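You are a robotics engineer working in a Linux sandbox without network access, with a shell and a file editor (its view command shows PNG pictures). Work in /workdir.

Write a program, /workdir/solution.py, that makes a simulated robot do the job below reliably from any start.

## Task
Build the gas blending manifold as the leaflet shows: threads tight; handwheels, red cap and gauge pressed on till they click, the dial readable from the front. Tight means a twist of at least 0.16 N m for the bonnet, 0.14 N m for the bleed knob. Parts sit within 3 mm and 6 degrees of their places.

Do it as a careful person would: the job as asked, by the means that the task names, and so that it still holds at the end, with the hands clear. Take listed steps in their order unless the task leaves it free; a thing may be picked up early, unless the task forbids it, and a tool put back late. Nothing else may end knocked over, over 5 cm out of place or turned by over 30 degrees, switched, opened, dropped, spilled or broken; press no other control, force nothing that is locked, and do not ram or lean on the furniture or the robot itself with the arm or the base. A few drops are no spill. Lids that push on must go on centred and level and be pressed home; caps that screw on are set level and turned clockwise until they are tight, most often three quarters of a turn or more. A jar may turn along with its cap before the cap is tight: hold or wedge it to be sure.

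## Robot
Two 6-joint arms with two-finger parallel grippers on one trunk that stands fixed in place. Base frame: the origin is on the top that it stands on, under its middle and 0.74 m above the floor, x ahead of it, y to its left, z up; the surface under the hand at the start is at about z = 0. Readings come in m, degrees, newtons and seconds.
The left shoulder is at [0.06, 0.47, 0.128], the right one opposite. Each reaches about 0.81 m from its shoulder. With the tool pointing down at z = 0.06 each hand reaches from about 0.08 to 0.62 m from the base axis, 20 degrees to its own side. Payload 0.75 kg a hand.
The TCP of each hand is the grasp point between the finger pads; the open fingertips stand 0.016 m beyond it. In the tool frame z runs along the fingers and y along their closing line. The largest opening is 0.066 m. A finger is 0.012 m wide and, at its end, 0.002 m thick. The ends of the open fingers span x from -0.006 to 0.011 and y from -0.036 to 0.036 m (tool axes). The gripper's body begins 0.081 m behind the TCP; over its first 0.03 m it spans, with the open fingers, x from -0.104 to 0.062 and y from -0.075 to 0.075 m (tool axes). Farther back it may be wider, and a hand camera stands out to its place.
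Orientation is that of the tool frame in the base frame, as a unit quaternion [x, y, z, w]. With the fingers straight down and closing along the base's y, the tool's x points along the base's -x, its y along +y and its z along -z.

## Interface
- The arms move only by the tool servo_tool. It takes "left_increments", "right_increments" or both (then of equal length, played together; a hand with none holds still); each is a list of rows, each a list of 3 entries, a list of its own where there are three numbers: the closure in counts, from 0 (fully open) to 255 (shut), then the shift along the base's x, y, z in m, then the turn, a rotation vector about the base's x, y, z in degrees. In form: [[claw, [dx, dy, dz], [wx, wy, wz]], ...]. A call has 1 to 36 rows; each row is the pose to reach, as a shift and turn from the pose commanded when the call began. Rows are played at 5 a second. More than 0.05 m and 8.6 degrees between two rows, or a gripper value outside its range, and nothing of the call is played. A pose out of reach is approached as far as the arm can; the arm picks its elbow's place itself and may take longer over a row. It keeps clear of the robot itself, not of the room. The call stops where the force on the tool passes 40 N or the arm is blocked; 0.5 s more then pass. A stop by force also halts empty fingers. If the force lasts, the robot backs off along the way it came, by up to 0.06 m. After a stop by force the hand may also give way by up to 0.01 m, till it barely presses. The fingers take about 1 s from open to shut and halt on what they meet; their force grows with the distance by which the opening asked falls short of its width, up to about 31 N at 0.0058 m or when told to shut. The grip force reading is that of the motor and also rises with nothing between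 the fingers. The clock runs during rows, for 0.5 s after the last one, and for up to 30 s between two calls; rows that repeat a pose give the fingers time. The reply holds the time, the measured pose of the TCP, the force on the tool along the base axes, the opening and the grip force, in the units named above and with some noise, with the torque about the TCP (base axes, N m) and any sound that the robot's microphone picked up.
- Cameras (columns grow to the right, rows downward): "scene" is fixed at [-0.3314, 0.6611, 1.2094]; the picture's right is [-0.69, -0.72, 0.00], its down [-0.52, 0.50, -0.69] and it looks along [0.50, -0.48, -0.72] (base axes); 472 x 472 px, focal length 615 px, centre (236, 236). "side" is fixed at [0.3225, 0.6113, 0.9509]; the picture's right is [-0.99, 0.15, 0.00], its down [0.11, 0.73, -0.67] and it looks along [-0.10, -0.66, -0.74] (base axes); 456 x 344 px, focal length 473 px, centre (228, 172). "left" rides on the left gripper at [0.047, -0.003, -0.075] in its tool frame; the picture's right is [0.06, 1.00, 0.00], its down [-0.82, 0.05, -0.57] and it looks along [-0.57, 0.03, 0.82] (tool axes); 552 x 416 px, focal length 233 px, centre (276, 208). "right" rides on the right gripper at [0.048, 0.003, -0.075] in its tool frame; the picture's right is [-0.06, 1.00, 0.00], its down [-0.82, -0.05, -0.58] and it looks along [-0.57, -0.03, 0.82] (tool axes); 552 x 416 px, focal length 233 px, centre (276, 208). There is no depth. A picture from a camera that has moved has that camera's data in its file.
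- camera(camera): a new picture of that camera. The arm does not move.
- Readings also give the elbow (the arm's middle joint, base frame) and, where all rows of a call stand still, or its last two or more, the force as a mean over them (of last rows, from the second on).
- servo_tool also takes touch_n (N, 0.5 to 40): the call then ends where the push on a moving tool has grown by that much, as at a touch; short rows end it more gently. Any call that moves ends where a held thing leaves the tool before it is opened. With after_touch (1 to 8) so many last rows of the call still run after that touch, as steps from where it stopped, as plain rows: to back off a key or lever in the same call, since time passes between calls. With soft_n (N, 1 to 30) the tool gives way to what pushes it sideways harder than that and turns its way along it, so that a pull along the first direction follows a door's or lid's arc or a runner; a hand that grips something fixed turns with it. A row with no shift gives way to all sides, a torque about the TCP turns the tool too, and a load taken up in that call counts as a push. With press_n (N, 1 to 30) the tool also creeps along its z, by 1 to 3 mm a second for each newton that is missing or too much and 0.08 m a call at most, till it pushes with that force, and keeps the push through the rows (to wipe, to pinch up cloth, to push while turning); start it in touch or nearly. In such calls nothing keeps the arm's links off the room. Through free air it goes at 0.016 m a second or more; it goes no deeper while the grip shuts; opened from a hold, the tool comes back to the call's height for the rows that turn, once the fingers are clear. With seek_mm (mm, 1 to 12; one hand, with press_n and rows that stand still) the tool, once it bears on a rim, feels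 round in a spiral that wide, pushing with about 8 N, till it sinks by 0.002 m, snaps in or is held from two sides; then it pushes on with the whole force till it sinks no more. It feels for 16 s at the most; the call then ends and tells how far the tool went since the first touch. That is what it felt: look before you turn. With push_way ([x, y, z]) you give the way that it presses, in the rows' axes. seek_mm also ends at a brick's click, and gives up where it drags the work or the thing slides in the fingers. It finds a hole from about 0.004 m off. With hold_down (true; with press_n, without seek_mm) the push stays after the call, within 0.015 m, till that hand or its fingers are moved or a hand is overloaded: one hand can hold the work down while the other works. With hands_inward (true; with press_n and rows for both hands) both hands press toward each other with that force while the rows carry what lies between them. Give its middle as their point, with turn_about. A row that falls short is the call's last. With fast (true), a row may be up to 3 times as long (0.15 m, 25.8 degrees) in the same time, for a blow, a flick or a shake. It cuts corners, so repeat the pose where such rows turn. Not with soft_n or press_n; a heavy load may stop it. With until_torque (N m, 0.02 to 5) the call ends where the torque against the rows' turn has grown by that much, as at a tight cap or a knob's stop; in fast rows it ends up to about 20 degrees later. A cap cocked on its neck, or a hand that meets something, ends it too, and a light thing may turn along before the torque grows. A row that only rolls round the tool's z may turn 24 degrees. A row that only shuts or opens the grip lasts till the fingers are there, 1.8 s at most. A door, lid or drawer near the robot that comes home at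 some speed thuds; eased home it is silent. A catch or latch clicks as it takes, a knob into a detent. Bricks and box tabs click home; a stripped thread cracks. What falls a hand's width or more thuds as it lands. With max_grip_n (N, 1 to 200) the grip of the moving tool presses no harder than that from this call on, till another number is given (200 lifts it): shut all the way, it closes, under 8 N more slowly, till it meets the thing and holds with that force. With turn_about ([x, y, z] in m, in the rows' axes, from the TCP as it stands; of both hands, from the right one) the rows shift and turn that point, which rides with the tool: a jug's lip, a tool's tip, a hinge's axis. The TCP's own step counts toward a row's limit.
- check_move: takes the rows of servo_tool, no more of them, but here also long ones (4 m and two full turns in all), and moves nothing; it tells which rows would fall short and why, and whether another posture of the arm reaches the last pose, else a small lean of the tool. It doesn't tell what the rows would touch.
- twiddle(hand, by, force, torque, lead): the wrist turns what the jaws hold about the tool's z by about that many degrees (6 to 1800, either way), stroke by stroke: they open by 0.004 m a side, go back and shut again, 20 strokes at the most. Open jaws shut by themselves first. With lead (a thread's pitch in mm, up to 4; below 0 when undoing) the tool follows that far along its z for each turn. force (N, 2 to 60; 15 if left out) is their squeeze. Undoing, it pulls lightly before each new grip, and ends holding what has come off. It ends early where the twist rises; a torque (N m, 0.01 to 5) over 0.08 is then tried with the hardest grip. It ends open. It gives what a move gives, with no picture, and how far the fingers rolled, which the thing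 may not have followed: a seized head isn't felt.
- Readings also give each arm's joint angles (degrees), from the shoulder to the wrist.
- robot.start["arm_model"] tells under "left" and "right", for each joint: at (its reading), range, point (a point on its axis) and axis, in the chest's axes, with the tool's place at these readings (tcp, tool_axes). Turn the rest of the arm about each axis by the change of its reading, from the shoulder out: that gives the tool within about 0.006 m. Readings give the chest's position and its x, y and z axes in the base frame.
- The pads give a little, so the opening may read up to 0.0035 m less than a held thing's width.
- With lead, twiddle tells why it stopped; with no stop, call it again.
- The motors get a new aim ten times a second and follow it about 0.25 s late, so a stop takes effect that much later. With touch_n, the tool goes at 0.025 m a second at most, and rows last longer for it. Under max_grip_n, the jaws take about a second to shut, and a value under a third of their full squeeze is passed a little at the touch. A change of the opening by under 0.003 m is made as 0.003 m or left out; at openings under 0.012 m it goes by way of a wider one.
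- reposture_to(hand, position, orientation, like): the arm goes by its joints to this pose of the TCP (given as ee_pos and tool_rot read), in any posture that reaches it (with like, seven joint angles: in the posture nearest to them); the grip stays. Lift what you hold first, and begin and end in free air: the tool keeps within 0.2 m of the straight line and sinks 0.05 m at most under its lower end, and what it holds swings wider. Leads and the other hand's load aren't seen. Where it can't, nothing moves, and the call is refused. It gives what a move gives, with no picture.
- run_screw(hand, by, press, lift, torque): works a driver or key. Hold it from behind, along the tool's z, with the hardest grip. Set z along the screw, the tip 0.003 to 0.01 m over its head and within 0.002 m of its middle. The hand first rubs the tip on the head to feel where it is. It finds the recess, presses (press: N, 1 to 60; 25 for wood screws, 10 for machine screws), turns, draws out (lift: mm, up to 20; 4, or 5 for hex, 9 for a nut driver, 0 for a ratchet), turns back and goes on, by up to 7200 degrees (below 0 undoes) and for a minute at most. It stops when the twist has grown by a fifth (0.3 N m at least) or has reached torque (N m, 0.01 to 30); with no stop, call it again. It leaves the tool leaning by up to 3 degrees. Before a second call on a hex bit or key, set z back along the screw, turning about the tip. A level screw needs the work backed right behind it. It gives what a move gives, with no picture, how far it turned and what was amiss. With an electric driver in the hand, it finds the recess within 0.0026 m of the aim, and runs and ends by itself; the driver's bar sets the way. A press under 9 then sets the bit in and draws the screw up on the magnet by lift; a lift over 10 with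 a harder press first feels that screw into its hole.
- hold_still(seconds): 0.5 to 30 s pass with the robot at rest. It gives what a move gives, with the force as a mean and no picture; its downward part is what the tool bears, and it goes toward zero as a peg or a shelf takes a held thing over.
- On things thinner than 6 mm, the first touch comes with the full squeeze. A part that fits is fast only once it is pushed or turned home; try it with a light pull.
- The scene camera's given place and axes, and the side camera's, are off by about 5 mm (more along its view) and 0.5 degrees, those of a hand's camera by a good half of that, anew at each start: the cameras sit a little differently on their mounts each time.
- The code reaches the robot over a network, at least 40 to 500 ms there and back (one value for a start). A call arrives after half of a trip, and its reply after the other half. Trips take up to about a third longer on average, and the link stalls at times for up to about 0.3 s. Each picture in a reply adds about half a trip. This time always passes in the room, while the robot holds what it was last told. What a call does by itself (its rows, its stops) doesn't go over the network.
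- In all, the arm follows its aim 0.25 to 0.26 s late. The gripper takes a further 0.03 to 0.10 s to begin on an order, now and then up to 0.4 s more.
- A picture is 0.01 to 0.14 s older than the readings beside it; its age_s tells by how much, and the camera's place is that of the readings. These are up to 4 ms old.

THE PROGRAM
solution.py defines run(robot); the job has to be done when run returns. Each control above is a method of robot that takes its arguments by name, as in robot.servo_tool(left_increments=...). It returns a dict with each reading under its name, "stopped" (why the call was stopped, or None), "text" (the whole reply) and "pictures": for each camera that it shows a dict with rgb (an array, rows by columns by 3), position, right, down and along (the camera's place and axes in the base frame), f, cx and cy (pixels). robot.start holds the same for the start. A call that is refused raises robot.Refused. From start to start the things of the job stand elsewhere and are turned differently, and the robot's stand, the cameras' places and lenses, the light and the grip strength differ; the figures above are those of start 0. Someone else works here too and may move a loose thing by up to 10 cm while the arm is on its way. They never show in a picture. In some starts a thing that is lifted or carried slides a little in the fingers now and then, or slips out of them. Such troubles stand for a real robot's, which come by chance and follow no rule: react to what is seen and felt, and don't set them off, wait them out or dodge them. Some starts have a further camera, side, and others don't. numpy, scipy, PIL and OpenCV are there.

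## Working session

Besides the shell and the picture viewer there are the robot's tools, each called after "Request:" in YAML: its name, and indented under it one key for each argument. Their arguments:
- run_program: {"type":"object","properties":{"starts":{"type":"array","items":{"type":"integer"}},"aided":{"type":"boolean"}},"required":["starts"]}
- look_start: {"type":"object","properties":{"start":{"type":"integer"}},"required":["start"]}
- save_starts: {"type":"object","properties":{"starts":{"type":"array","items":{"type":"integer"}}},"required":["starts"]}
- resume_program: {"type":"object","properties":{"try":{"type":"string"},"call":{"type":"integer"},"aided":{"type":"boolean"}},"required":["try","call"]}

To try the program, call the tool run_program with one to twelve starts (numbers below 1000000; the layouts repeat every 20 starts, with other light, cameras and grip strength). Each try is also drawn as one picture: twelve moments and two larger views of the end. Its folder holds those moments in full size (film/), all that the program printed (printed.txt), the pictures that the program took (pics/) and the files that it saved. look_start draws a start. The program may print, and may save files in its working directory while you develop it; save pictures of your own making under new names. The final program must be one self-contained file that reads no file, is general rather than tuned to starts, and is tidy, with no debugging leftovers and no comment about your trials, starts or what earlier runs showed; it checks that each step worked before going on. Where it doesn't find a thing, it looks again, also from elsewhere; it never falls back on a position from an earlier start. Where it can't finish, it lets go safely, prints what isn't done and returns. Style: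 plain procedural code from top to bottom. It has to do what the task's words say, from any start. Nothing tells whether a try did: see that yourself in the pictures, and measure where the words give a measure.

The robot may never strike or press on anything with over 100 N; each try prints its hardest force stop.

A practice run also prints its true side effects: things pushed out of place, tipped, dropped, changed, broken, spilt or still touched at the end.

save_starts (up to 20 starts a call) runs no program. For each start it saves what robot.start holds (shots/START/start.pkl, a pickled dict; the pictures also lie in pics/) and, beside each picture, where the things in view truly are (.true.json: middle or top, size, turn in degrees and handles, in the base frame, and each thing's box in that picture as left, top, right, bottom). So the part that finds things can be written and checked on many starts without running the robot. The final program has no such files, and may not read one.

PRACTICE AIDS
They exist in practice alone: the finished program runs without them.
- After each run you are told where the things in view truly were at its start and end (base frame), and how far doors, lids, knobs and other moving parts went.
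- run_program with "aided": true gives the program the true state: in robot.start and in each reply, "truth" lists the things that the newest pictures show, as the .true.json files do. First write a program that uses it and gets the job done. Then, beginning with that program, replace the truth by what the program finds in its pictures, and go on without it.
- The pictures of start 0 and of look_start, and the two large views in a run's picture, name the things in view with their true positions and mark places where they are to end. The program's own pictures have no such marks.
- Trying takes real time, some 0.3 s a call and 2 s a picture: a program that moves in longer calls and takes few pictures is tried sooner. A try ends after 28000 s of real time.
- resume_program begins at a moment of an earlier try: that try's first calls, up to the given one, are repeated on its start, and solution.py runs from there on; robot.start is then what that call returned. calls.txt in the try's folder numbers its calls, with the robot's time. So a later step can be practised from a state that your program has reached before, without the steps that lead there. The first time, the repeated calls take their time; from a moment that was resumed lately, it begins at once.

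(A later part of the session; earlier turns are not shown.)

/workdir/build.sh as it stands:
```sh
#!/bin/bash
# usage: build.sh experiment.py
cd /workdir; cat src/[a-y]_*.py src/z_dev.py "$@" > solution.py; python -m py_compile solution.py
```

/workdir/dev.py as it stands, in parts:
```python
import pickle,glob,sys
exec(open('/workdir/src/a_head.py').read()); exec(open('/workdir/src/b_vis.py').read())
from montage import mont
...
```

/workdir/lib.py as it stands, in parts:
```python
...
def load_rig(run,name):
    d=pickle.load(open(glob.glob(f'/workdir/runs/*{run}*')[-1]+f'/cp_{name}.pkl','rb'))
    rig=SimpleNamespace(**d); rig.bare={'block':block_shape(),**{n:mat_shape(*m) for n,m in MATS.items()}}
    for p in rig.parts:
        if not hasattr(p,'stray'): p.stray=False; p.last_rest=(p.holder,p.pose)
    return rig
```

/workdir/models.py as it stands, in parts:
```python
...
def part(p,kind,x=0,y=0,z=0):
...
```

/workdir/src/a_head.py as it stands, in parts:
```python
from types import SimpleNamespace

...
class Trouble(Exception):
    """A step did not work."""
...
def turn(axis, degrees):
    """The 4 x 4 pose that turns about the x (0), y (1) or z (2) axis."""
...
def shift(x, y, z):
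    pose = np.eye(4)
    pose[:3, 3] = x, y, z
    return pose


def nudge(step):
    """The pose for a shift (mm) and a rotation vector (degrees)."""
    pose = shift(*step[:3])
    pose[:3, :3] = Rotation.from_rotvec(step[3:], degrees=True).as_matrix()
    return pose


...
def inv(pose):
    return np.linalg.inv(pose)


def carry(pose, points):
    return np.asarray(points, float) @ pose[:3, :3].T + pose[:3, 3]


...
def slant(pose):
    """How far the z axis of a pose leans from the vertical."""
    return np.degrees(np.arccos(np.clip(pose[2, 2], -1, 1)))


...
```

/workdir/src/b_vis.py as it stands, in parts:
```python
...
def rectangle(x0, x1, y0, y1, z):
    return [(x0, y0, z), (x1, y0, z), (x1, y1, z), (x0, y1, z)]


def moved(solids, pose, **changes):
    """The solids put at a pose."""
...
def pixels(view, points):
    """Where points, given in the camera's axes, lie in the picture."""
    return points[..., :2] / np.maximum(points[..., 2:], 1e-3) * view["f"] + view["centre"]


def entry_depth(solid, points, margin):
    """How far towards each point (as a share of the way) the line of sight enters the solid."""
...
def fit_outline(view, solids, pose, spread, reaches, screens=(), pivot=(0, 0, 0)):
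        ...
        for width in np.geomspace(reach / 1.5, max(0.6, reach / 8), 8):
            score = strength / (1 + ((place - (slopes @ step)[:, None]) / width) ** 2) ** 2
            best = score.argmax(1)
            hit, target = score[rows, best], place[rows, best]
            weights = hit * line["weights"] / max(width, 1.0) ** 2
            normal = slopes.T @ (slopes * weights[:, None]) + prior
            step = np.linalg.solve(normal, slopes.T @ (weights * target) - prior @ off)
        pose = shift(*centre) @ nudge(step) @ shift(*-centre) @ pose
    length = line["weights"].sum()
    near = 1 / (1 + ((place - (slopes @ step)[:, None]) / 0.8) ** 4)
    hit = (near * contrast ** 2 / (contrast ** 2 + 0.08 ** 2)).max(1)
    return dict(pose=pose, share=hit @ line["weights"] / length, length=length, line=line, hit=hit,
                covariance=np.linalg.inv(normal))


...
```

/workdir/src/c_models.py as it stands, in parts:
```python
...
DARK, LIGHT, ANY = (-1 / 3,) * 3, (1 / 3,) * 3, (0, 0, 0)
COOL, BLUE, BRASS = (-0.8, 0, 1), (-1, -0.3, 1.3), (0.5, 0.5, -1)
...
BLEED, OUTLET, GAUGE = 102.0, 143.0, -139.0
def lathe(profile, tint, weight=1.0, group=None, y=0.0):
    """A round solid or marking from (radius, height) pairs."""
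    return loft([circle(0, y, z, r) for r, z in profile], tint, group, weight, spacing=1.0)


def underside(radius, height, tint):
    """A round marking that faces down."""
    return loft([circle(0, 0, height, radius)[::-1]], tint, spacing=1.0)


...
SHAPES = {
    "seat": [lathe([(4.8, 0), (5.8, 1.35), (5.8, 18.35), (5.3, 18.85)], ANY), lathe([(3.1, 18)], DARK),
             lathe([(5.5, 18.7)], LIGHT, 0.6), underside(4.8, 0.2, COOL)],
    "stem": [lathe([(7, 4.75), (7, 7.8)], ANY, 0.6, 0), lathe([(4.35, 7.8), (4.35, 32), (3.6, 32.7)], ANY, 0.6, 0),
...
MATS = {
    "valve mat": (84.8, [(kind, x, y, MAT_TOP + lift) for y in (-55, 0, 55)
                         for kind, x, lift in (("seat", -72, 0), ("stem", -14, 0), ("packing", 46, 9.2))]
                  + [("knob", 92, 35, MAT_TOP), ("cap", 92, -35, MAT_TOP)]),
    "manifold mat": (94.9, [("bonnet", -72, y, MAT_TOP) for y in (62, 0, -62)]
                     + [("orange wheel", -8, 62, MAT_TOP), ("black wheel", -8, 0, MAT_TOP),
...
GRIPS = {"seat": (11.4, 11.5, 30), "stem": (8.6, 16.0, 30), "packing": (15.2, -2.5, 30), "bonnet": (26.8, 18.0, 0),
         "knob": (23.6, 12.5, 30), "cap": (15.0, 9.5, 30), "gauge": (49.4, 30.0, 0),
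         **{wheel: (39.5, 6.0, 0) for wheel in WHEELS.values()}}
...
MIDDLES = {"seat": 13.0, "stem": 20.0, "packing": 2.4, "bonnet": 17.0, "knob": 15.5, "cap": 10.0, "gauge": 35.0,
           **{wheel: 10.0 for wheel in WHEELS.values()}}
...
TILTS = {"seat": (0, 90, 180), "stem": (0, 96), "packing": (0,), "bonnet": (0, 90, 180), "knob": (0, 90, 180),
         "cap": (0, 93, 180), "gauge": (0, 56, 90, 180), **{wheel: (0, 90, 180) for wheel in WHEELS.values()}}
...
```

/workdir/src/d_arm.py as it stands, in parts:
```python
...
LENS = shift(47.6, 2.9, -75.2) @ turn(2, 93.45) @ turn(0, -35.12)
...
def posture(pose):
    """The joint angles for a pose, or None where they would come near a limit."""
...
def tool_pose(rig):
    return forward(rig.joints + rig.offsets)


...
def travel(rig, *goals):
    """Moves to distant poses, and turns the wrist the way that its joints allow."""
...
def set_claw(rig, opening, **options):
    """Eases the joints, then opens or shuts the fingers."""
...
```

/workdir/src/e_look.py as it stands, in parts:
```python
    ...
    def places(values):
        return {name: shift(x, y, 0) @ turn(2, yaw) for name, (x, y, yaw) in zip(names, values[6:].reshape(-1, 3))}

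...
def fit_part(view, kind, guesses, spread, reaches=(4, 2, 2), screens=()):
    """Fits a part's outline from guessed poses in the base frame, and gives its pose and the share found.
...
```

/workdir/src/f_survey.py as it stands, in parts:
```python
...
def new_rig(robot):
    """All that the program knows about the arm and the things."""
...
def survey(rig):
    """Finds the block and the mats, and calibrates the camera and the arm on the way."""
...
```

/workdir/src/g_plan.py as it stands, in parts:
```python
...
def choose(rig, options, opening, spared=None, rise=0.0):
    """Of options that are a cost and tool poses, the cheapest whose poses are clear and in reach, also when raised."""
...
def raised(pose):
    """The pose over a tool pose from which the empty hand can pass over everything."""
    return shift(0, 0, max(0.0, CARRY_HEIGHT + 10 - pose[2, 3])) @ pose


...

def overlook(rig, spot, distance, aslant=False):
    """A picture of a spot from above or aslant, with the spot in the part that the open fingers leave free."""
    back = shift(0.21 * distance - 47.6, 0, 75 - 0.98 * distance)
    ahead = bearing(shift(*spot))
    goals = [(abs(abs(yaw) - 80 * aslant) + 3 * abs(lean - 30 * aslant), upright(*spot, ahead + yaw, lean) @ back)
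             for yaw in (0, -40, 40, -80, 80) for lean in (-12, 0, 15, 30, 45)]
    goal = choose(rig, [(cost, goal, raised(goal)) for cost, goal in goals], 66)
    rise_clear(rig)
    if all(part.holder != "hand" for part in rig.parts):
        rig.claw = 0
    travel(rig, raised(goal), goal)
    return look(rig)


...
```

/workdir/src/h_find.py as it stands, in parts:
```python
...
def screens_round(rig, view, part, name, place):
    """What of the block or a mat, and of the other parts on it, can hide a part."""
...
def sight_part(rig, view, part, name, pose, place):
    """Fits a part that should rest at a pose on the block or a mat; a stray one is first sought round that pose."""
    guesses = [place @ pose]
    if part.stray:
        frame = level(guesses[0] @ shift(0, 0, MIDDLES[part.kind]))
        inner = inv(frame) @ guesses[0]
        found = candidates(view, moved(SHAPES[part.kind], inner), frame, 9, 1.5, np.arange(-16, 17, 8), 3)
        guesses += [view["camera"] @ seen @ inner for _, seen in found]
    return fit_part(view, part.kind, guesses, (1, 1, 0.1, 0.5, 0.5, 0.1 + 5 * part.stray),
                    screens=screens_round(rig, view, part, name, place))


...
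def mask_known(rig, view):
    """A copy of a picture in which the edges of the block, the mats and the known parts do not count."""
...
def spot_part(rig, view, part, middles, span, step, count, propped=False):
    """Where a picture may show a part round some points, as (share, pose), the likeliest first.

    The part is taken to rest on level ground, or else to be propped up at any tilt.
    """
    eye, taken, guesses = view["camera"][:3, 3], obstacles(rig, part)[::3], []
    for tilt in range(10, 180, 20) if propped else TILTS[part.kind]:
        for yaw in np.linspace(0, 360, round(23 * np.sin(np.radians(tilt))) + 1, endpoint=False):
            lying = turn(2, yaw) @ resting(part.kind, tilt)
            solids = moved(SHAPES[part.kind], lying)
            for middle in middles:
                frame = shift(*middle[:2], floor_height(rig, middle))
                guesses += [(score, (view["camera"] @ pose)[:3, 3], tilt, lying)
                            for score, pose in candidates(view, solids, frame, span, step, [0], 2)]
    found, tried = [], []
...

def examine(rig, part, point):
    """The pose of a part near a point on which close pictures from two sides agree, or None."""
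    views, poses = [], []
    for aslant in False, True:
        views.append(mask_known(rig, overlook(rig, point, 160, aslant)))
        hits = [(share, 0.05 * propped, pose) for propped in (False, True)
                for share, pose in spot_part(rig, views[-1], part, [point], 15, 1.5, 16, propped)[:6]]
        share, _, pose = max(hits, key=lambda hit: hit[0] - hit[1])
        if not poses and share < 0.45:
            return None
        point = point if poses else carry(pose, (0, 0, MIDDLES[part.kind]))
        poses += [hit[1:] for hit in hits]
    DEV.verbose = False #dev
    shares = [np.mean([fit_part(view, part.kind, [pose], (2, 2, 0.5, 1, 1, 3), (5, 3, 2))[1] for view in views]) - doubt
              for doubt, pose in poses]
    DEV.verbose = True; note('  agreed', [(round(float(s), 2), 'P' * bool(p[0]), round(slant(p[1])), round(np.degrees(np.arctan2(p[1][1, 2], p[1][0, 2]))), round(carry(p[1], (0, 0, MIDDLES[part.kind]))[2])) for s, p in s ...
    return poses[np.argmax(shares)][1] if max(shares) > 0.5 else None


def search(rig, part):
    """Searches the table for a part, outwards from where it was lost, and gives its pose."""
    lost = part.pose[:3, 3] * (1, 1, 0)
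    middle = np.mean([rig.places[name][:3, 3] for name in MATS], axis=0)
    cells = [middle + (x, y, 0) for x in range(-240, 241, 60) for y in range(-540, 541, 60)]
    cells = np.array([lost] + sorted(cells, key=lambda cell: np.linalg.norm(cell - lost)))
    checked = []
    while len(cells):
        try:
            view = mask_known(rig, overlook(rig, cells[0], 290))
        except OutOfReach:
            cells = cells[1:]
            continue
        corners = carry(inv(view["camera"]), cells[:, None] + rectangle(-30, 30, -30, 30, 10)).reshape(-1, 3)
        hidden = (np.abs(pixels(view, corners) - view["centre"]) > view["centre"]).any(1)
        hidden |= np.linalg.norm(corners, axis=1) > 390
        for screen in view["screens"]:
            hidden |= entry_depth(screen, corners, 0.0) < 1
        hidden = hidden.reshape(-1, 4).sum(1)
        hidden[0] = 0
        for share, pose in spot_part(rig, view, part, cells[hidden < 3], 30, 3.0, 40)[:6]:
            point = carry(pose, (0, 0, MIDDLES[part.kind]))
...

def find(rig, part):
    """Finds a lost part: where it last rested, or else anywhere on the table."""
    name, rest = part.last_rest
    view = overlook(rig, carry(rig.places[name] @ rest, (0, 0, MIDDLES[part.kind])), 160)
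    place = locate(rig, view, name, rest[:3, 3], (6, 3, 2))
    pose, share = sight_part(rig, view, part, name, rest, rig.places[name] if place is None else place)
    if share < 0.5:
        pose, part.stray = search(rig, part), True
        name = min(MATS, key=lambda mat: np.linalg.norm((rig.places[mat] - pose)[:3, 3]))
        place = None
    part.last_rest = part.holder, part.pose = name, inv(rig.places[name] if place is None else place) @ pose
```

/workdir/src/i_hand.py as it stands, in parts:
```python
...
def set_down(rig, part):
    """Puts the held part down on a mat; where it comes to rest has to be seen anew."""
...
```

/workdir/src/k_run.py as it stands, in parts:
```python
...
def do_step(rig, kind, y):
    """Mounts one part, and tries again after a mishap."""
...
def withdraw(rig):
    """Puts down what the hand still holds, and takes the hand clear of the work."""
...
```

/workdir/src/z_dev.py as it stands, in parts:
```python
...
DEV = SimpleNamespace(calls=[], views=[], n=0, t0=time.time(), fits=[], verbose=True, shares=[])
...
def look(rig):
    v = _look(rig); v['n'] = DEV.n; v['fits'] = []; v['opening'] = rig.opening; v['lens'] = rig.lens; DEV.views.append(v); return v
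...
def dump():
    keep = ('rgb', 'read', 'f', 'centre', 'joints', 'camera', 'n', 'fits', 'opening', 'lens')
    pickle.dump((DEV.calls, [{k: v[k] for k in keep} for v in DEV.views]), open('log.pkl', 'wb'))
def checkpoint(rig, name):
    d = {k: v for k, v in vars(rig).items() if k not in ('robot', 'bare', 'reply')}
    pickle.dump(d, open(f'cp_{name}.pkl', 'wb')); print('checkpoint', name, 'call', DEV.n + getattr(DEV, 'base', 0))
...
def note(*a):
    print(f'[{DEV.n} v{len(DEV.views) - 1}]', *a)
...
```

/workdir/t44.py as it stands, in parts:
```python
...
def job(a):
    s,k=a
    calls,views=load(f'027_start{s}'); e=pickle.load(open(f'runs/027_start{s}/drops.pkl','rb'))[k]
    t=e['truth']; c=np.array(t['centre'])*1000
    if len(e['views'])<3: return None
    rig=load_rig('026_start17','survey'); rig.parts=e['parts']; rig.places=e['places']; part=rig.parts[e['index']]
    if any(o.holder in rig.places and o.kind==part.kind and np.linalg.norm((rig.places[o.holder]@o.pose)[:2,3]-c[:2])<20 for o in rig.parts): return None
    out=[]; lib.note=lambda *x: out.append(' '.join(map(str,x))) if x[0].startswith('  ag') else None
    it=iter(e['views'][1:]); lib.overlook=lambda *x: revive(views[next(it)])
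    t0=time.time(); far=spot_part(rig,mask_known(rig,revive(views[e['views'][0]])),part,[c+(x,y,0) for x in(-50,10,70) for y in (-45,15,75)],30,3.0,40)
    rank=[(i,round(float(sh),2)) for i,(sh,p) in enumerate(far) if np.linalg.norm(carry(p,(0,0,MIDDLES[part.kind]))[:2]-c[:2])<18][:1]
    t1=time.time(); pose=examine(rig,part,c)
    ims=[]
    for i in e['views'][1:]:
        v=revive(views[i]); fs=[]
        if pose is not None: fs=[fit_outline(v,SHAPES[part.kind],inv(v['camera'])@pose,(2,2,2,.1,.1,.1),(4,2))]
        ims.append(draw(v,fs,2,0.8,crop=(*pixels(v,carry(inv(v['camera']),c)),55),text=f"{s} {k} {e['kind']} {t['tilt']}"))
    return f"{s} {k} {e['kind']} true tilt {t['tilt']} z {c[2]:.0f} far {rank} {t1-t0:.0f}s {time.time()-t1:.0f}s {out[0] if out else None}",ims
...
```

```bash
cd /workdir && python - <<'EOF'
p='src/b_vis.py'; s=open(p).read()
s=s.replace('''    length = line["weights"].sum()
    near =''','''    column, row = pixels(view, line["points"]).round().astype(int).T
    length = line["weights"] @ (0.4 + 0.6 * view["free"][row, column])
    near =''')
open(p,'w').write(s)
p='src/c_models.py'; s=open(p).read()
s=s.replace('''    "seat": [lathe([(4.8, 0), (5.8, 1.35), (5.8, 18.35), (5.3, 18.85)], ANY), lathe([(3.1, 18)], DARK),
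             lathe([(5.5, 18.7)], LIGHT, 0.6), underside(4.8, 0.2, COOL)],''','''    "seat": [lathe([(5.3, 1.2), (5.8, 1.7), (5.8, 18.35), (5.3, 18.85)], ANY), lathe([(3.1, 18)], DARK),
             lathe([(5.5, 18.7)], LIGHT, 0.6), lathe([(4.7, 0), (4.7, 1.2)], COOL)],''')
open(p,'w').write(s)
p='src/g_plan.py'; s=open(p).read()
s=s.replace('''def overlook(rig, spot, distance, aslant=False):''','''def behind_block(rig, camera, points):
    """Which points the block's body hides from a camera."""
    body = moved(rig.bare["block"][1:2], inv(camera) @ rig.places["block"])[0]
    return entry_depth(body, carry(inv(camera), points), 0.0) < 0.98


def overlook(rig, spot, distance, aslant=False):''')
s=s.replace('''    goal = choose(rig, [(cost, goal, raised(goal)) for cost, goal in goals], 66)
''','''    around = np.add(spot, rectangle(-12, 12, -12, 12, 0))
    goal = choose(rig, [(cost + 40 * behind_block(rig, goal @ LENS, around).sum(), goal, raised(goal))
                        for cost, goal in goals], 66)
''')
open(p,'w').write(s)
p='src/h_find.py'; s=open(p).read()
s=s.replace("range(10, 180, 20) if propped else","range(10, min(180, max(TILTS[part.kind]) + 40), 20) if propped else")
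a=s.index('def examine'); b=s.index('def find')
s=s[:a]+'''def examine(rig, part, point):
    """The pose of a part near a point on which close pictures from two sides agree best, as (share, pose)."""
    views, poses = [], []
    for aslant in False, True:
        views.append(mask_known(rig, overlook(rig, point, 160, aslant)))
        hits = [(share, 0.06 * propped, pose) for propped in (False, True)
                for share, pose in spot_part(rig, views[-1], part, [point], 15, 1.5, 16, propped)[:6]]
        if not poses:
            share, _, pose = max(hits, key=lambda hit: hit[0] - hit[1])
            point = carry(pose, (0, 0, MIDDLES[part.kind]))
            if share < 0.45:
                return 0.0, pose
        poses += [hit[1:] for hit in hits]
    DEV.verbose = False #dev
    shares = [np.mean([fit_part(view, part.kind, [pose], (2, 2, 0.5, 1, 1, 3), (5, 3, 2))[1] for view in views]) - doubt
              for doubt, pose in poses]
    DEV.verbose = True; note('  agreed', [(round(float(s), 2), 'P' * bool(p[0]), round(slant(p[1])), round(np.degrees(np.arctan2(p[1][1, 2], p[1][0, 2]))), round(carry(p[1], (0, 0, MIDDLES[part.kind]))[2])) for s, p in sorted(zip(shares, poses), key=lambda h: -h[0])[:7]]) #dev
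    return max(shares), poses[np.argmax(shares)][1]


def hidden_corners(rig, view, cells):
    """For each square cell of the table, how many of its corners a picture does not show well."""
    corners = (cells[:, None] + rectangle(-30, 30, -30, 30, 10)).reshape(-1, 3)
    seen = carry(inv(view["camera"]), corners)
    hidden = (np.abs(pixels(view, seen) - view["centre"]) > view["centre"]).any(1)
    hidden |= np.linalg.norm(seen, axis=1) > 390
    for screen in view["screens"]:
        hidden |= entry_depth(screen, seen, 0.0) < 1
    return (hidden | behind_block(rig, view["camera"], corners)).reshape(-1, 4).sum(1)


def search(rig, part):
    """Searches the table for a part, outwards from where it was lost, and gives its pose.

    The longer the search has lasted, the less clear a sighting it settles for.
    """
    lost = part.pose[:3, 3] * (1, 1, 0)
    middle = np.mean([rig.places[name][:3, 3] for name in MATS], axis=0)
    cells = [middle + (x, y, 0) for x in range(-240, 241, 60) for y in range(-540, 541, 60)]
    cells = np.array([lost] + sorted(cells, key=lambda cell: np.linalg.norm(cell - lost)))
    checked, best, needed = [], (0.0, None), 0.62
    while len(cells):
        hidden = np.minimum(np.arange(len(cells)), 1)
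        with suppress(OutOfReach):
            view = mask_known(rig, overlook(rig, cells[0], 290))
            hidden *= hidden_corners(rig, view, cells)
            fresh = 0
            for share, pose in spot_part(rig, view, part, cells[hidden < 3], 30, 3.0, 60):
                point = carry(pose, (0, 0, MIDDLES[part.kind]))
                if share > 0.38 and fresh < 4 and all(np.linalg.norm(point - other) > 15 for other in checked):
                    checked, fresh = checked + [point], fresh + 1
                    with suppress(OutOfReach):
                        best = max(best, examine(rig, part, point), key=lambda hit: hit[0])
                if best[0] > needed:
                    return best[1]
            needed = max(0.45, needed - 0.035)
        cells = cells[hidden > 0]
    raise Trouble(f"the {part.kind} was not found")


'''+s[b:]
s=s.replace('''    return fit_part(view, part.kind, guesses, (1, 1, 0.1, 0.5, 0.5, 0.1 + 5 * part.stray),
                    screens=screens_round(rig, view, part, name, place))''','''    spread = (1.5, 1.5, 0.7, 1, 1, 5) if part.stray else (1, 1, 0.1, 0.5, 0.5, 0.1)
    return fit_part(view, part.kind, guesses, spread, screens=screens_round(rig, view, part, name, place))''')
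open(p,'w').write(s)
p='src/a_head.py'; s=open(p).read()
s=s.replace("from types import","from contextlib import suppress\nfrom types import")
open(p,'w').write(s)
p='t44.py'; s=open(p).read()
s=s.replace("pose=examine(rig,part,c)","sc,pose=examine(rig,part,c)").replace("Pool(6)","Pool(2)").replace("    rig=load_rig('026","    if np.linalg.norm((c-e['at'])[:2])>100 and t['tilt']==0: return None\n    rig=load_rig('026")
open(p,'w').write(s)
EOF
time OMP_NUM_THREADS=1 python t44.py seat wheel packing
```

```text
0 3 green wheel true tilt 0 z 38 far [] 4s 7s   agreed [(0.34, 'P', 6, 123, 34), (0.34, 'P', 8, -151, 34), (0.33, 'P', 7, -111, 34), (0.33, 'P', 8, 153, 34), (0.31, 'P', 25, 129, 34), (0.25, 'P', 23, -119, 32), (0.22, '', 90, -92,
0 5 packing true tilt 0 z 14 far [(0, 0.42)] 0s 1s   agreed [(0.63, '', 0, 170, 13), (0.62, '', 0, -35, 13), (0.57, 'P', 12, -146, 10), (0.57, 'P', 9, -175, 10), (0.55, 'P', 5, 6, 14), (0.55, 'P', 11, -17, 15), (0.55, 'P', 6, 24, 
0 7 seat true tilt 0 z 9 far [(0, 0.62)] 4s 6s   agreed [(0.49, '', 0, 105, 13), (0.45, '', 180, 129, 6), (0.36, 'P', 9, -89, 11), (0.36, 'P', 13, -135, 13), (0.35, 'P', 35, -165, 13), (0.32, '', 90, -1, 6), (0.31, 'P', 29, 124, 1
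0 10 seat true tilt 90 z 14 far [(0, 0.45)] 3s 6s   agreed [(0.76, '', 90, 66, 14), (0.75, '', 90, 69, 14), (0.6, 'P', 88, 64, 16), (0.6, 'P', 89, 66, 17), (0.58, 'P', 88, 69, 16), (0.55, 'P', 93, 70, 12), (0.51, '', 90, 66, 14)]
1 0 green wheel true tilt 33 z 35 far [(1, 0.45)] 5s 7s   agreed [(0.39, 'P', 34, 96, 36), (0.39, 'P', 34, 94, 36), (0.38, 'P', 32, 96, 34), (0.38, 'P', 32, 94, 34), (0.37, 'P', 31, 91, 34), (0.28, '', 90, -89, 28), (0.25, '', 90,
1 7 seat true tilt 0 z 17 far [] 4s 3s None
2 0 green wheel true tilt 90 z 20 far [(0, 0.64)] 4s 7s   agreed [(0.44, 'P', 96, -81, 23), (0.44, 'P', 90, 96, 22), (0.44, 'P', 96, -82, 23), (0.43, 'P', 91, -83, 22), (0.43, 'P', 90, -84, 22), (0.42, 'P', 96, -84, 23), (0.41, ''
2 2 packing true tilt 0 z 14 far [(2, 0.4)] 0s 1s   agreed [(0.52, '', 0, 146, 13), (0.51, '', 0, 16, 13), (0.49, 'P', 11, -171, 9), (0.47, 'P', 21, -122, 9), (0.47, 'P', 27, -148, 10), (0.46, 'P', 28, -173, 9), (0.46, 'P', 3, 179
2 4 seat true tilt 111 z 17 far [(15, 0.37)] 4s 6s   agreed [(0.56, 'P', 112, -136, 15), (0.55, 'P', 110, -132, 16), (0.55, 'P', 111, -132, 16), (0.44, 'P', 114, -138, 18), (0.42, 'P', 99, -120, 17), (0.42, 'P', 94, -133, 13), (0.
2 5 black wheel true tilt 90 z 20 far [(0, 0.93)] 4s 7s   agreed [(0.79, '', 90, -179, 20), (0.79, '', 90, -180, 20), (0.78, '', 90, 180, 20), (0.78, '', 90, -178, 20), (0.78, '', 90, 177, 20), (0.76, 'P', 91, -179, 22), (0.75, 'P
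2 8 seat true tilt 90 z 6 far [(0, 0.58)] 4s 7s   agreed [(0.72, '', 90, -173, 6), (0.72, '', 90, -173, 6), (0.7, 'P', 91, -174, 7), (0.7, 'P', 91, -173, 7), (0.47, 'P', 108, -176, 6), (0.46, '', 90, 6, 6), (0.46, '', 90, -174, 6)
5 1 green wheel true tilt 15 z 15 far [(0, 0.76)] 4s 7s   agreed [(0.51, 'P', 14, 102, 13), (0.51, 'P', 13, 90, 14), (0.51, 'P', 11, 120, 12), (0.51, 'P', 13, 86, 14), (0.51, 'P', 11, 78, 14), (0.5, 'P', 19, 101, 15), (0.5, 'P', 1
5 4 seat true tilt 0 z 20 far [(0, 0.44)] 4s 6s   agreed [(0.5, '', 0, -172, 24), (0.47, 'P', 10, -136, 25), (0.44, 'P', 153, 168, 17), (0.43, 'P', 3, 179, 27), (0.43, '', 90, 140, 17), (0.43, 'P', 3, -149, 27), (0.41, 'P', 47, -1
5 5 black wheel true tilt 2 z 39 far [] 4s 7s   agreed [(0.39, 'P', 67, 1, 29), (0.37, 'P', 111, -177, 30), (0.35, 'P', 109, -176, 29), (0.35, 'P', 71, 4, 26), (0.34, 'P', 44, 21, 27), (0.31, 'P', 70, 8, 29), (0.3, '', 90, -89, 28
5 7 seat true tilt 90 z 6 far [(0, 0.45)] 4s 6s   agreed [(0.68, 'P', 95, -97, 3), (0.63, '', 90, 89, 6), (0.63, '', 90, 89, 6), (0.6, 'P', 95, -99, 3), (0.59, 'P', 102, -106, 4), (0.58, 'P', 90, 88, 5), (0.57, 'P', 92, 91, 4)]
6 0 green wheel true tilt 0 z 38 far [] 4s 3s None
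7 0 green wheel true tilt 90 z 20 far [(0, 0.68)] 4s 7s   agreed [(0.48, 'P', 90, 90, 22), (0.47, 'P', 90, 91, 22), (0.46, '', 90, 89, 20), (0.46, '', 90, 90, 20), (0.43, '', 90, -90, 20), (0.42, 'P', 91, -90, 22), (0.4, 'P', 93, 
7 2 packing true tilt 0 z 11 far [(0, 0.57)] 0s 1s   agreed [(0.88, '', 0, 166, 10), (0.88, '', 0, 174, 10), (0.83, 'P', 4, -151, 8), (0.83, 'P', 2, 134, 10), (0.82, 'P', 2, -20, 10), (0.82, 'P', 4, 152, 9), (0.82, 'P', 3, 103, 10
7 4 seat true tilt 90 z 6 far [(0, 0.55)] 4s 6s   agreed [(0.6, '', 90, 88, 6), (0.56, '', 90, 88, 6), (0.55, '', 90, 87, 6), (0.53, 'P', 89, 86, 1), (0.52, 'P', 89, 88, -1), (0.51, 'P', 107, -87, 5), (0.5, 'P', 90, 88, 8)]
7 5 black wheel true tilt 0 z 18 far [(0, 0.82)] 4s 7s   agreed [(0.71, '', 0, -105, 18), (0.71, '', 0, 66, 18), (0.67, 'P', 2, -70, 19), (0.67, 'P', 2, -80, 20), (0.67, 'P', 2, -88, 20), (0.66, 'P', 1, -95, 19), (0.66, 'P', 2, -1
7 8 seat true tilt 90 z 6 far [(0, 0.75)] 4s 6s   agreed [(0.69, '', 90, -42, 6), (0.66, '', 90, 137, 6), (0.66, '', 90, 136, 6), (0.62, 'P', 87, 136, 8), (0.62, '', 90, -33, 6), (0.62, 'P', 92, -38, 5), (0.58, 'P', 99, -41, 6)]
real	1m38.794s
user	3m10.518s
sys	0m1.055s
```

View /workdir/v/a.png

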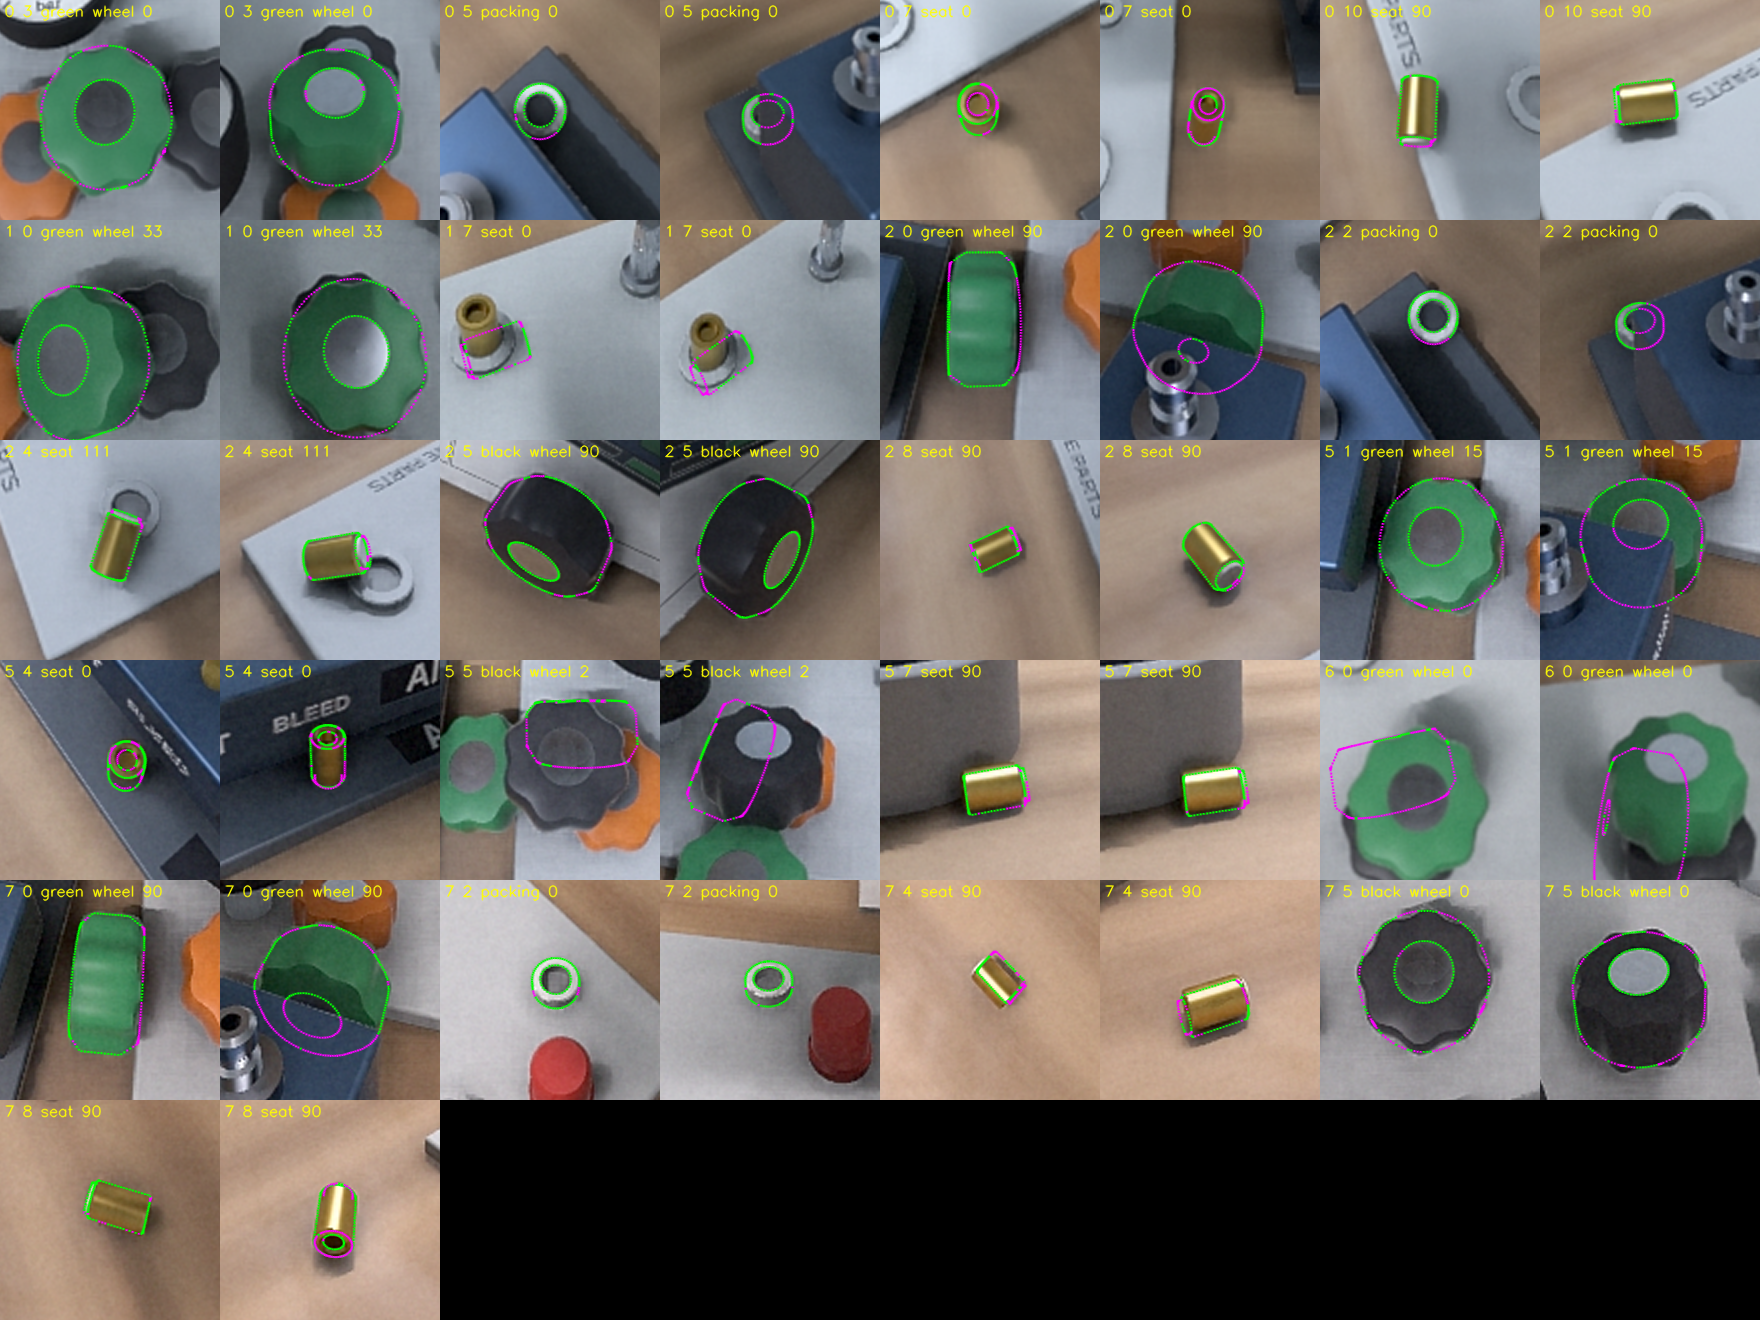

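```bash
cd /workdir && cat > x15.py <<'EOF'
class Done(Exception): pass
PLAN = ['gauge', 'gauge', 'gauge', 'knob', 'cap']
def main(robot):
    global insert
    rig = new_rig(robot)
    rnd = np.random.default_rng(int(abs(robot.start['pictures']['scene']['position'][0]) * 1e6) + SEED)
    survey(rig); results = []
    real_insert = insert
    for n, kind in enumerate(PLAN):
        last = kind not in PLAN[n + 1:]
        y = dict(gauge=GAUGE, knob=BLEED, cap=OUTLET).get(kind, -15)
        flag = [True]
        def insert(rig, part, y):
            if flag[0]:
                flag[0] = False
                pose = tool_pose(rig); mid = carry(pose @ part.pose, (0, 0, MIDDLES[kind]))
                tilt = rnd.choice([0, 1, 1]) * rnd.uniform(15, 45)
                goal = shift(*mid + (*rnd.uniform(-15, 15, 2), -rnd.uniform(0, 30))) @ turn(2, rnd.uniform(-25, 25)) @ shift(*-mid) @ pose
                lean = shift(*mid) @ nudge(np.r_[0, 0, 0, pose[:3, 1] * tilt * (-1 if pose[2, 2] < -0.95 else 1)]) @ shift(*-mid) @ goal
                if posture(lean) is not None: travel(rig, lean)
                set_claw(rig, GRIPS[kind][0] + 8); set_claw(rig, 0); note('SABOTAGE', round(tilt)); checkpoint(rig, f'drop{n}')
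                raise Trouble('dropped')
            if last and kind in ('gauge', 'cap'): return real_insert(rig, part, y)
            note('HELD', slant(part.pose), part.grip_yaw); look(rig)
            if last: set_down(rig, part); find(rig, part)
            raise Done()
        note('=====', kind, 't', rig.reply['t']); t0 = rig.reply['t']
        try: do_step(rig, kind, y); ok = 'ok'
        except Done: ok = 'ok'
        except Trouble as e: ok = 'FAIL ' + str(e)
        results.append((kind, ok, round(rig.reply['t'] - t0))); dump()
        for p in rig.parts:
            if p.holder is None: p.holder = 'gone'; p.in_place = True
        if ok != 'ok': PLAN[n + 1:] = [k for k in PLAN[n + 1:] if k != kind]
    withdraw(rig); look(rig)
    note('END', results)
SEED = 0
EOF
./build.sh x15.py
```

```text
(no output)
```

Request:
run_program:
  starts: [8,9,10,12]

```text
start 8: the program ran to its end; ended at 770 s after 393 calls; force stops 1, the hardest at 40 N; side effects: none; picture: runs/028_start8/film.png
truly, at the start (base frame, m): manifold block middle [0.32, -0.238, 0.033], turned -102.0 degrees; valve seat middle [0.248, 0.1, 0.017], turned -90.0 degrees; valve stem middle [0.306, 0.1, 0.024], turned -90.0 degrees; stem packing middle [0.366, 0.1, 0.02], turned -90.0 degrees; valve seat middle [0.248, 0.045, 0.017], turned -90.0 degrees; valve stem middle [0.306, 0.045, 0.024], turned -90.0 degrees; stem packing middle [0.366, 0.045, 0.02], turned -90.0 degrees; valve seat middle [0.248, -0.01, 0.017], turned -90.0 degrees; valve stem middle [0.306, -0.01, 0.024], turned -90.0 degrees; stem packing middle [0.366, -0.01, 0.02], turned -90.0 degrees; bonnet middle [0.248, -0.473, 0.025], turned -90.0 degrees; black handwheel middle [0.312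, -0.535, 0.018], turned -90.0 degrees; bonnet middle [0.248, -0.535, 0.025], turned -90.0 degrees; green handwheel middle [0.312, -0.597, 0.018], turned -90.0 degrees; bonnet middle [0.248, -0.597, 0.025], turned -90.0 degrees; orange handwheel middle [0.312, -0.473, 0.018], turned -90.0 degrees
truly, at the end (base frame, m): manifold block middle [0.32, -0.238, 0.033], turned -102.0 degrees; valve seat middle [0.248, 0.101, 0.017], turned -90.0 degrees; valve stem middle [0.306, 0.101, 0.024], turned -90.0 degrees; stem packing middle [0.366, 0.101, 0.02], turned -90.0 degrees; valve seat middle [0.248, 0.046, 0.017], turned -90.0 degrees; valve stem middle [0.306, 0.046, 0.024], turned -90.0 degrees; stem packing middle [0.366, 0.046, 0.02], turned -90.0 degrees; valve seat middle [0.249, -0.009, 0.017], turned -90.0 degrees; valve stem middle [0.306, -0.009, 0.024], turned -90.0 degrees; stem packing middle [0.366, -0.009, 0.02], turned -90.0 degrees; bonnet middle [0.248, -0.473, 0.025], turned -90.0 degrees; black handwheel middle [0.31, -0.533, 0.018], turned -92.0 degrees; bonnet middle [0.248, -0.535, 0.025], turned -90.0 degrees; green handwheel middle [0.311, -0.597, 0.018], turned -90.0 degrees; bonnet middle [0.248, -0.597, 0.025], turned -90.0 degrees; orange handwheel middle [0.312, -0.473, 0.018], turned -90.0 degrees
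[392 v121] END [('gauge', 'ok', 203), ('gauge', 'ok', 126), ('gauge', 'ok', 55), ('knob', 'ok', 168), ('cap', 'ok', 192)] real time 1325

start 9: the program ran to its end; ended at 1263 s after 561 calls; force stops 0; side effects: none; picture: runs/028_start9/film.png
truly, at the start (base frame, m): manifold block middle [0.323, -0.247, 0.033], turned -85.0 degrees; valve seat middle [0.248, 0.1, 0.017], turned -90.0 degrees; valve stem middle [0.306, 0.1, 0.024], turned -90.0 degrees; stem packing middle [0.366, 0.1, 0.02], turned -90.0 degrees; valve seat middle [0.248, 0.045, 0.017], turned -90.0 degrees; valve stem middle [0.306, 0.045, 0.024], turned -90.0 degrees; stem packing middle [0.366, 0.045, 0.02], turned -90.0 degrees; valve seat middle [0.248, -0.01, 0.017], turned -90.0 degrees; valve stem middle [0.306, -0.01, 0.024], turned -90.0 degrees; stem packing middle [0.366, -0.01, 0.02], turned -90.0 degrees; bonnet middle [0.248, -0.473, 0.025], turned -90.0 degrees; black handwheel middle [0.312, -0.535, 0.018], turned -90.0 degrees; bonnet middle [0.248, -0.535, 0.025], turned -90.0 degrees; green handwheel middle [0.312, -0.597, 0.018], turned -90.0 degrees; bonnet middle [0.248, -0.597, 0.025], turned -90.0 degrees; orange handwheel middle [0.312, -0.473, 0.018], turned -90.0 degrees
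truly, at the end (base frame, m): manifold block middle [0.323, -0.247, 0.033], turned -85.0 degrees; valve seat middle [0.25, 0.113, 0.017], turned -89.0 degrees; valve stem middle [0.308, 0.115, 0.024], turned -89.0 degrees; stem packing middle [0.368, 0.115, 0.02], turned -89.0 degrees; valve seat middle [0.251, 0.058, 0.017], turned -89.0 degrees; valve stem middle [0.309, 0.059, 0.024], turned -89.0 degrees; stem packing middle [0.369, 0.059, 0.02], turned -89.0 degrees; valve seat middle [0.252, 0.003, 0.017], turned -89.0 degrees; valve stem middle [0.31, 0.004, 0.024], turned -93.0 degrees; stem packing middle [0.382, 0.016, 0.016], turned 102.0 degrees; bonnet middle [0.248, -0.473, 0.025], turned -90.0 degrees; black handwheel middle [0.312, -0.535, 0.018], turned -90.0 degrees; bonnet middle [0.248, -0.535, 0.025], turned -90.0 degrees; green handwheel middle [0.312, -0.597, 0.018], turned -90.0 degrees; bonnet middle [0.248, -0.597, 0.025], turned -90.0 degrees; orange handwheel middle [0.312, -0.473, 0.018], turned -90.0 degrees
[561 v176] END [('gauge', 'ok', 367), ('gauge', 'ok', 281), ('gauge', 'ok', 60), ('knob', 'ok', 69), ('cap', 'ok', 456)] real time 2138

start 10: the program ran to its end; ended at 631 s after 331 calls; force stops 0; side effects: none; picture: runs/028_start10/film.png
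truly, at the start (base frame, m): manifold block middle [0.338, -0.253, 0.033], turned -94.0 degrees; valve seat middle [0.248, 0.1, 0.017], turned -90.0 degrees; valve stem middle [0.306, 0.1, 0.024], turned -90.0 degrees; stem packing middle [0.366, 0.1, 0.02], turned -90.0 degrees; valve seat middle [0.248, 0.045, 0.017], turned -90.0 degrees; valve stem middle [0.306, 0.045, 0.024], turned -90.0 degrees; stem packing middle [0.366, 0.045, 0.02], turned -90.0 degrees; valve seat middle [0.248, -0.01, 0.017], turned -90.0 degrees; valve stem middle [0.306, -0.01, 0.024], turned -90.0 degrees; stem packing middle [0.366, -0.01, 0.02], turned -90.0 degrees; bonnet middle [0.248, -0.473, 0.025], turned -90.0 degrees; black handwheel middle [0.312, -0.535, 0.018], turned -90.0 degrees; bonnet middle [0.248, -0.535, 0.025], turned -90.0 degrees; green handwheel middle [0.312, -0.597, 0.018], turned -90.0 degrees; bonnet middle [0.248, -0.597, 0.025], turned -90.0 degrees; orange handwheel middle [0.312, -0.473, 0.018], turned -90.0 degrees
truly, at the end (base frame, m): manifold block middle [0.338, -0.253, 0.033], turned -94.0 degrees; valve seat middle [0.248, 0.1, 0.017], turned -90.0 degrees; valve stem middle [0.306, 0.1, 0.024], turned -90.0 degrees; stem packing middle [0.366, 0.1, 0.02], turned -90.0 degrees; valve seat middle [0.248, 0.045, 0.017], turned -90.0 degrees; valve stem middle [0.306, 0.045, 0.024], turned -90.0 degrees; stem packing middle [0.366, 0.045, 0.02], turned -90.0 degrees; valve seat middle [0.248, -0.01, 0.017], turned -90.0 degrees; valve stem middle [0.306, -0.01, 0.024], turned -90.0 degrees; stem packing middle [0.366, -0.01, 0.02], turned -90.0 degrees; bonnet middle [0.248, -0.473, 0.025], turned -90.0 degrees; black handwheel middle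 [0.312, -0.535, 0.018], turned -90.0 degrees; bonnet middle [0.248, -0.535, 0.025], turned -90.0 degrees; green handwheel middle [0.312, -0.597, 0.018], turned -90.0 degrees; bonnet middle [0.248, -0.597, 0.025], turned -90.0 degrees; orange handwheel middle [0.312, -0.473, 0.018], turned -90.0 degrees
[331 v98] END [('gauge', 'ok', 145), ('gauge', 'ok', 174), ('gauge', 'ok', 141), ('knob', 'ok', 57), ('cap', 'ok', 86)] real time 1034

start 12: the program ran to its end; ended at 1454 s after 514 calls; force stops 0; side effects: none; picture: runs/028_start12/film.png
truly, at the start (base frame, m): manifold block middle [0.343, -0.242, 0.033], turned -84.0 degrees; valve seat middle [0.248, 0.1, 0.017], turned -90.0 degrees; valve stem middle [0.306, 0.1, 0.024], turned -90.0 degrees; stem packing middle [0.366, 0.1, 0.02], turned -90.0 degrees; valve seat middle [0.248, 0.045, 0.017], turned -90.0 degrees; valve stem middle [0.306, 0.045, 0.024], turned -90.0 degrees; stem packing middle [0.366, 0.045, 0.02], turned -90.0 degrees; valve seat middle [0.248, -0.01, 0.017], turned -90.0 degrees; valve stem middle [0.306, -0.01, 0.024], turned -90.0 degrees; stem packing middle [0.366, -0.01, 0.02], turned -90.0 degrees; bonnet middle [0.248, -0.473, 0.025], turned -90.0 degrees; black handwheel middle [0.312, -0.535, 0.018], turned -90.0 degrees; bonnet middle [0.248, -0.535, 0.025], turned -90.0 degrees; green handwheel middle [0.312, -0.597, 0.018], turned -90.0 degrees; bonnet middle [0.248, -0.597, 0.025], turned -90.0 degrees; orange handwheel middle [0.312, -0.473, 0.018], turned -90.0 degrees
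truly, at the end (base frame, m): manifold block middle [0.343, -0.242, 0.033], turned -84.0 degrees; valve seat middle [0.248, 0.1, 0.017], turned -90.0 degrees; valve stem middle [0.306, 0.1, 0.024], turned -90.0 degrees; stem packing middle [0.366, 0.1, 0.02], turned -90.0 degrees; valve seat middle [0.249, 0.045, 0.017], turned -90.0 degrees; valve stem middle [0.306, 0.045, 0.024], turned -90.0 degrees; stem packing middle [0.366, 0.045, 0.02], turned -90.0 degrees; valve seat middle [0.248, -0.01, 0.017], turned -90.0 degrees; valve stem middle [0.306, -0.01, 0.024], turned -90.0 degrees; stem packing middle [0.366, -0.01, 0.02], turned -90.0 degrees; bonnet middle [0.248, -0.473, 0.025], turned -90.0 degrees; black handwheel middle [0.312, -0.535, 0.018], turned -90.0 degrees; bonnet middle [0.248, -0.535, 0.025], turned -90.0 degrees; green handwheel middle [0.312, -0.597, 0.018], turned -90.0 degrees; bonnet middle [0.248, -0.597, 0.025], turned -90.0 degrees; orange handwheel middle [0.312, -0.473, 0.018], turned -90.0 degrees
[514 v175] END [('gauge', 'ok', 1003), ('gauge', 'ok', 202), ('gauge', 'ok', 68), ('knob', 'ok', 64), ('cap', 'ok', 88)] real time 2502
```

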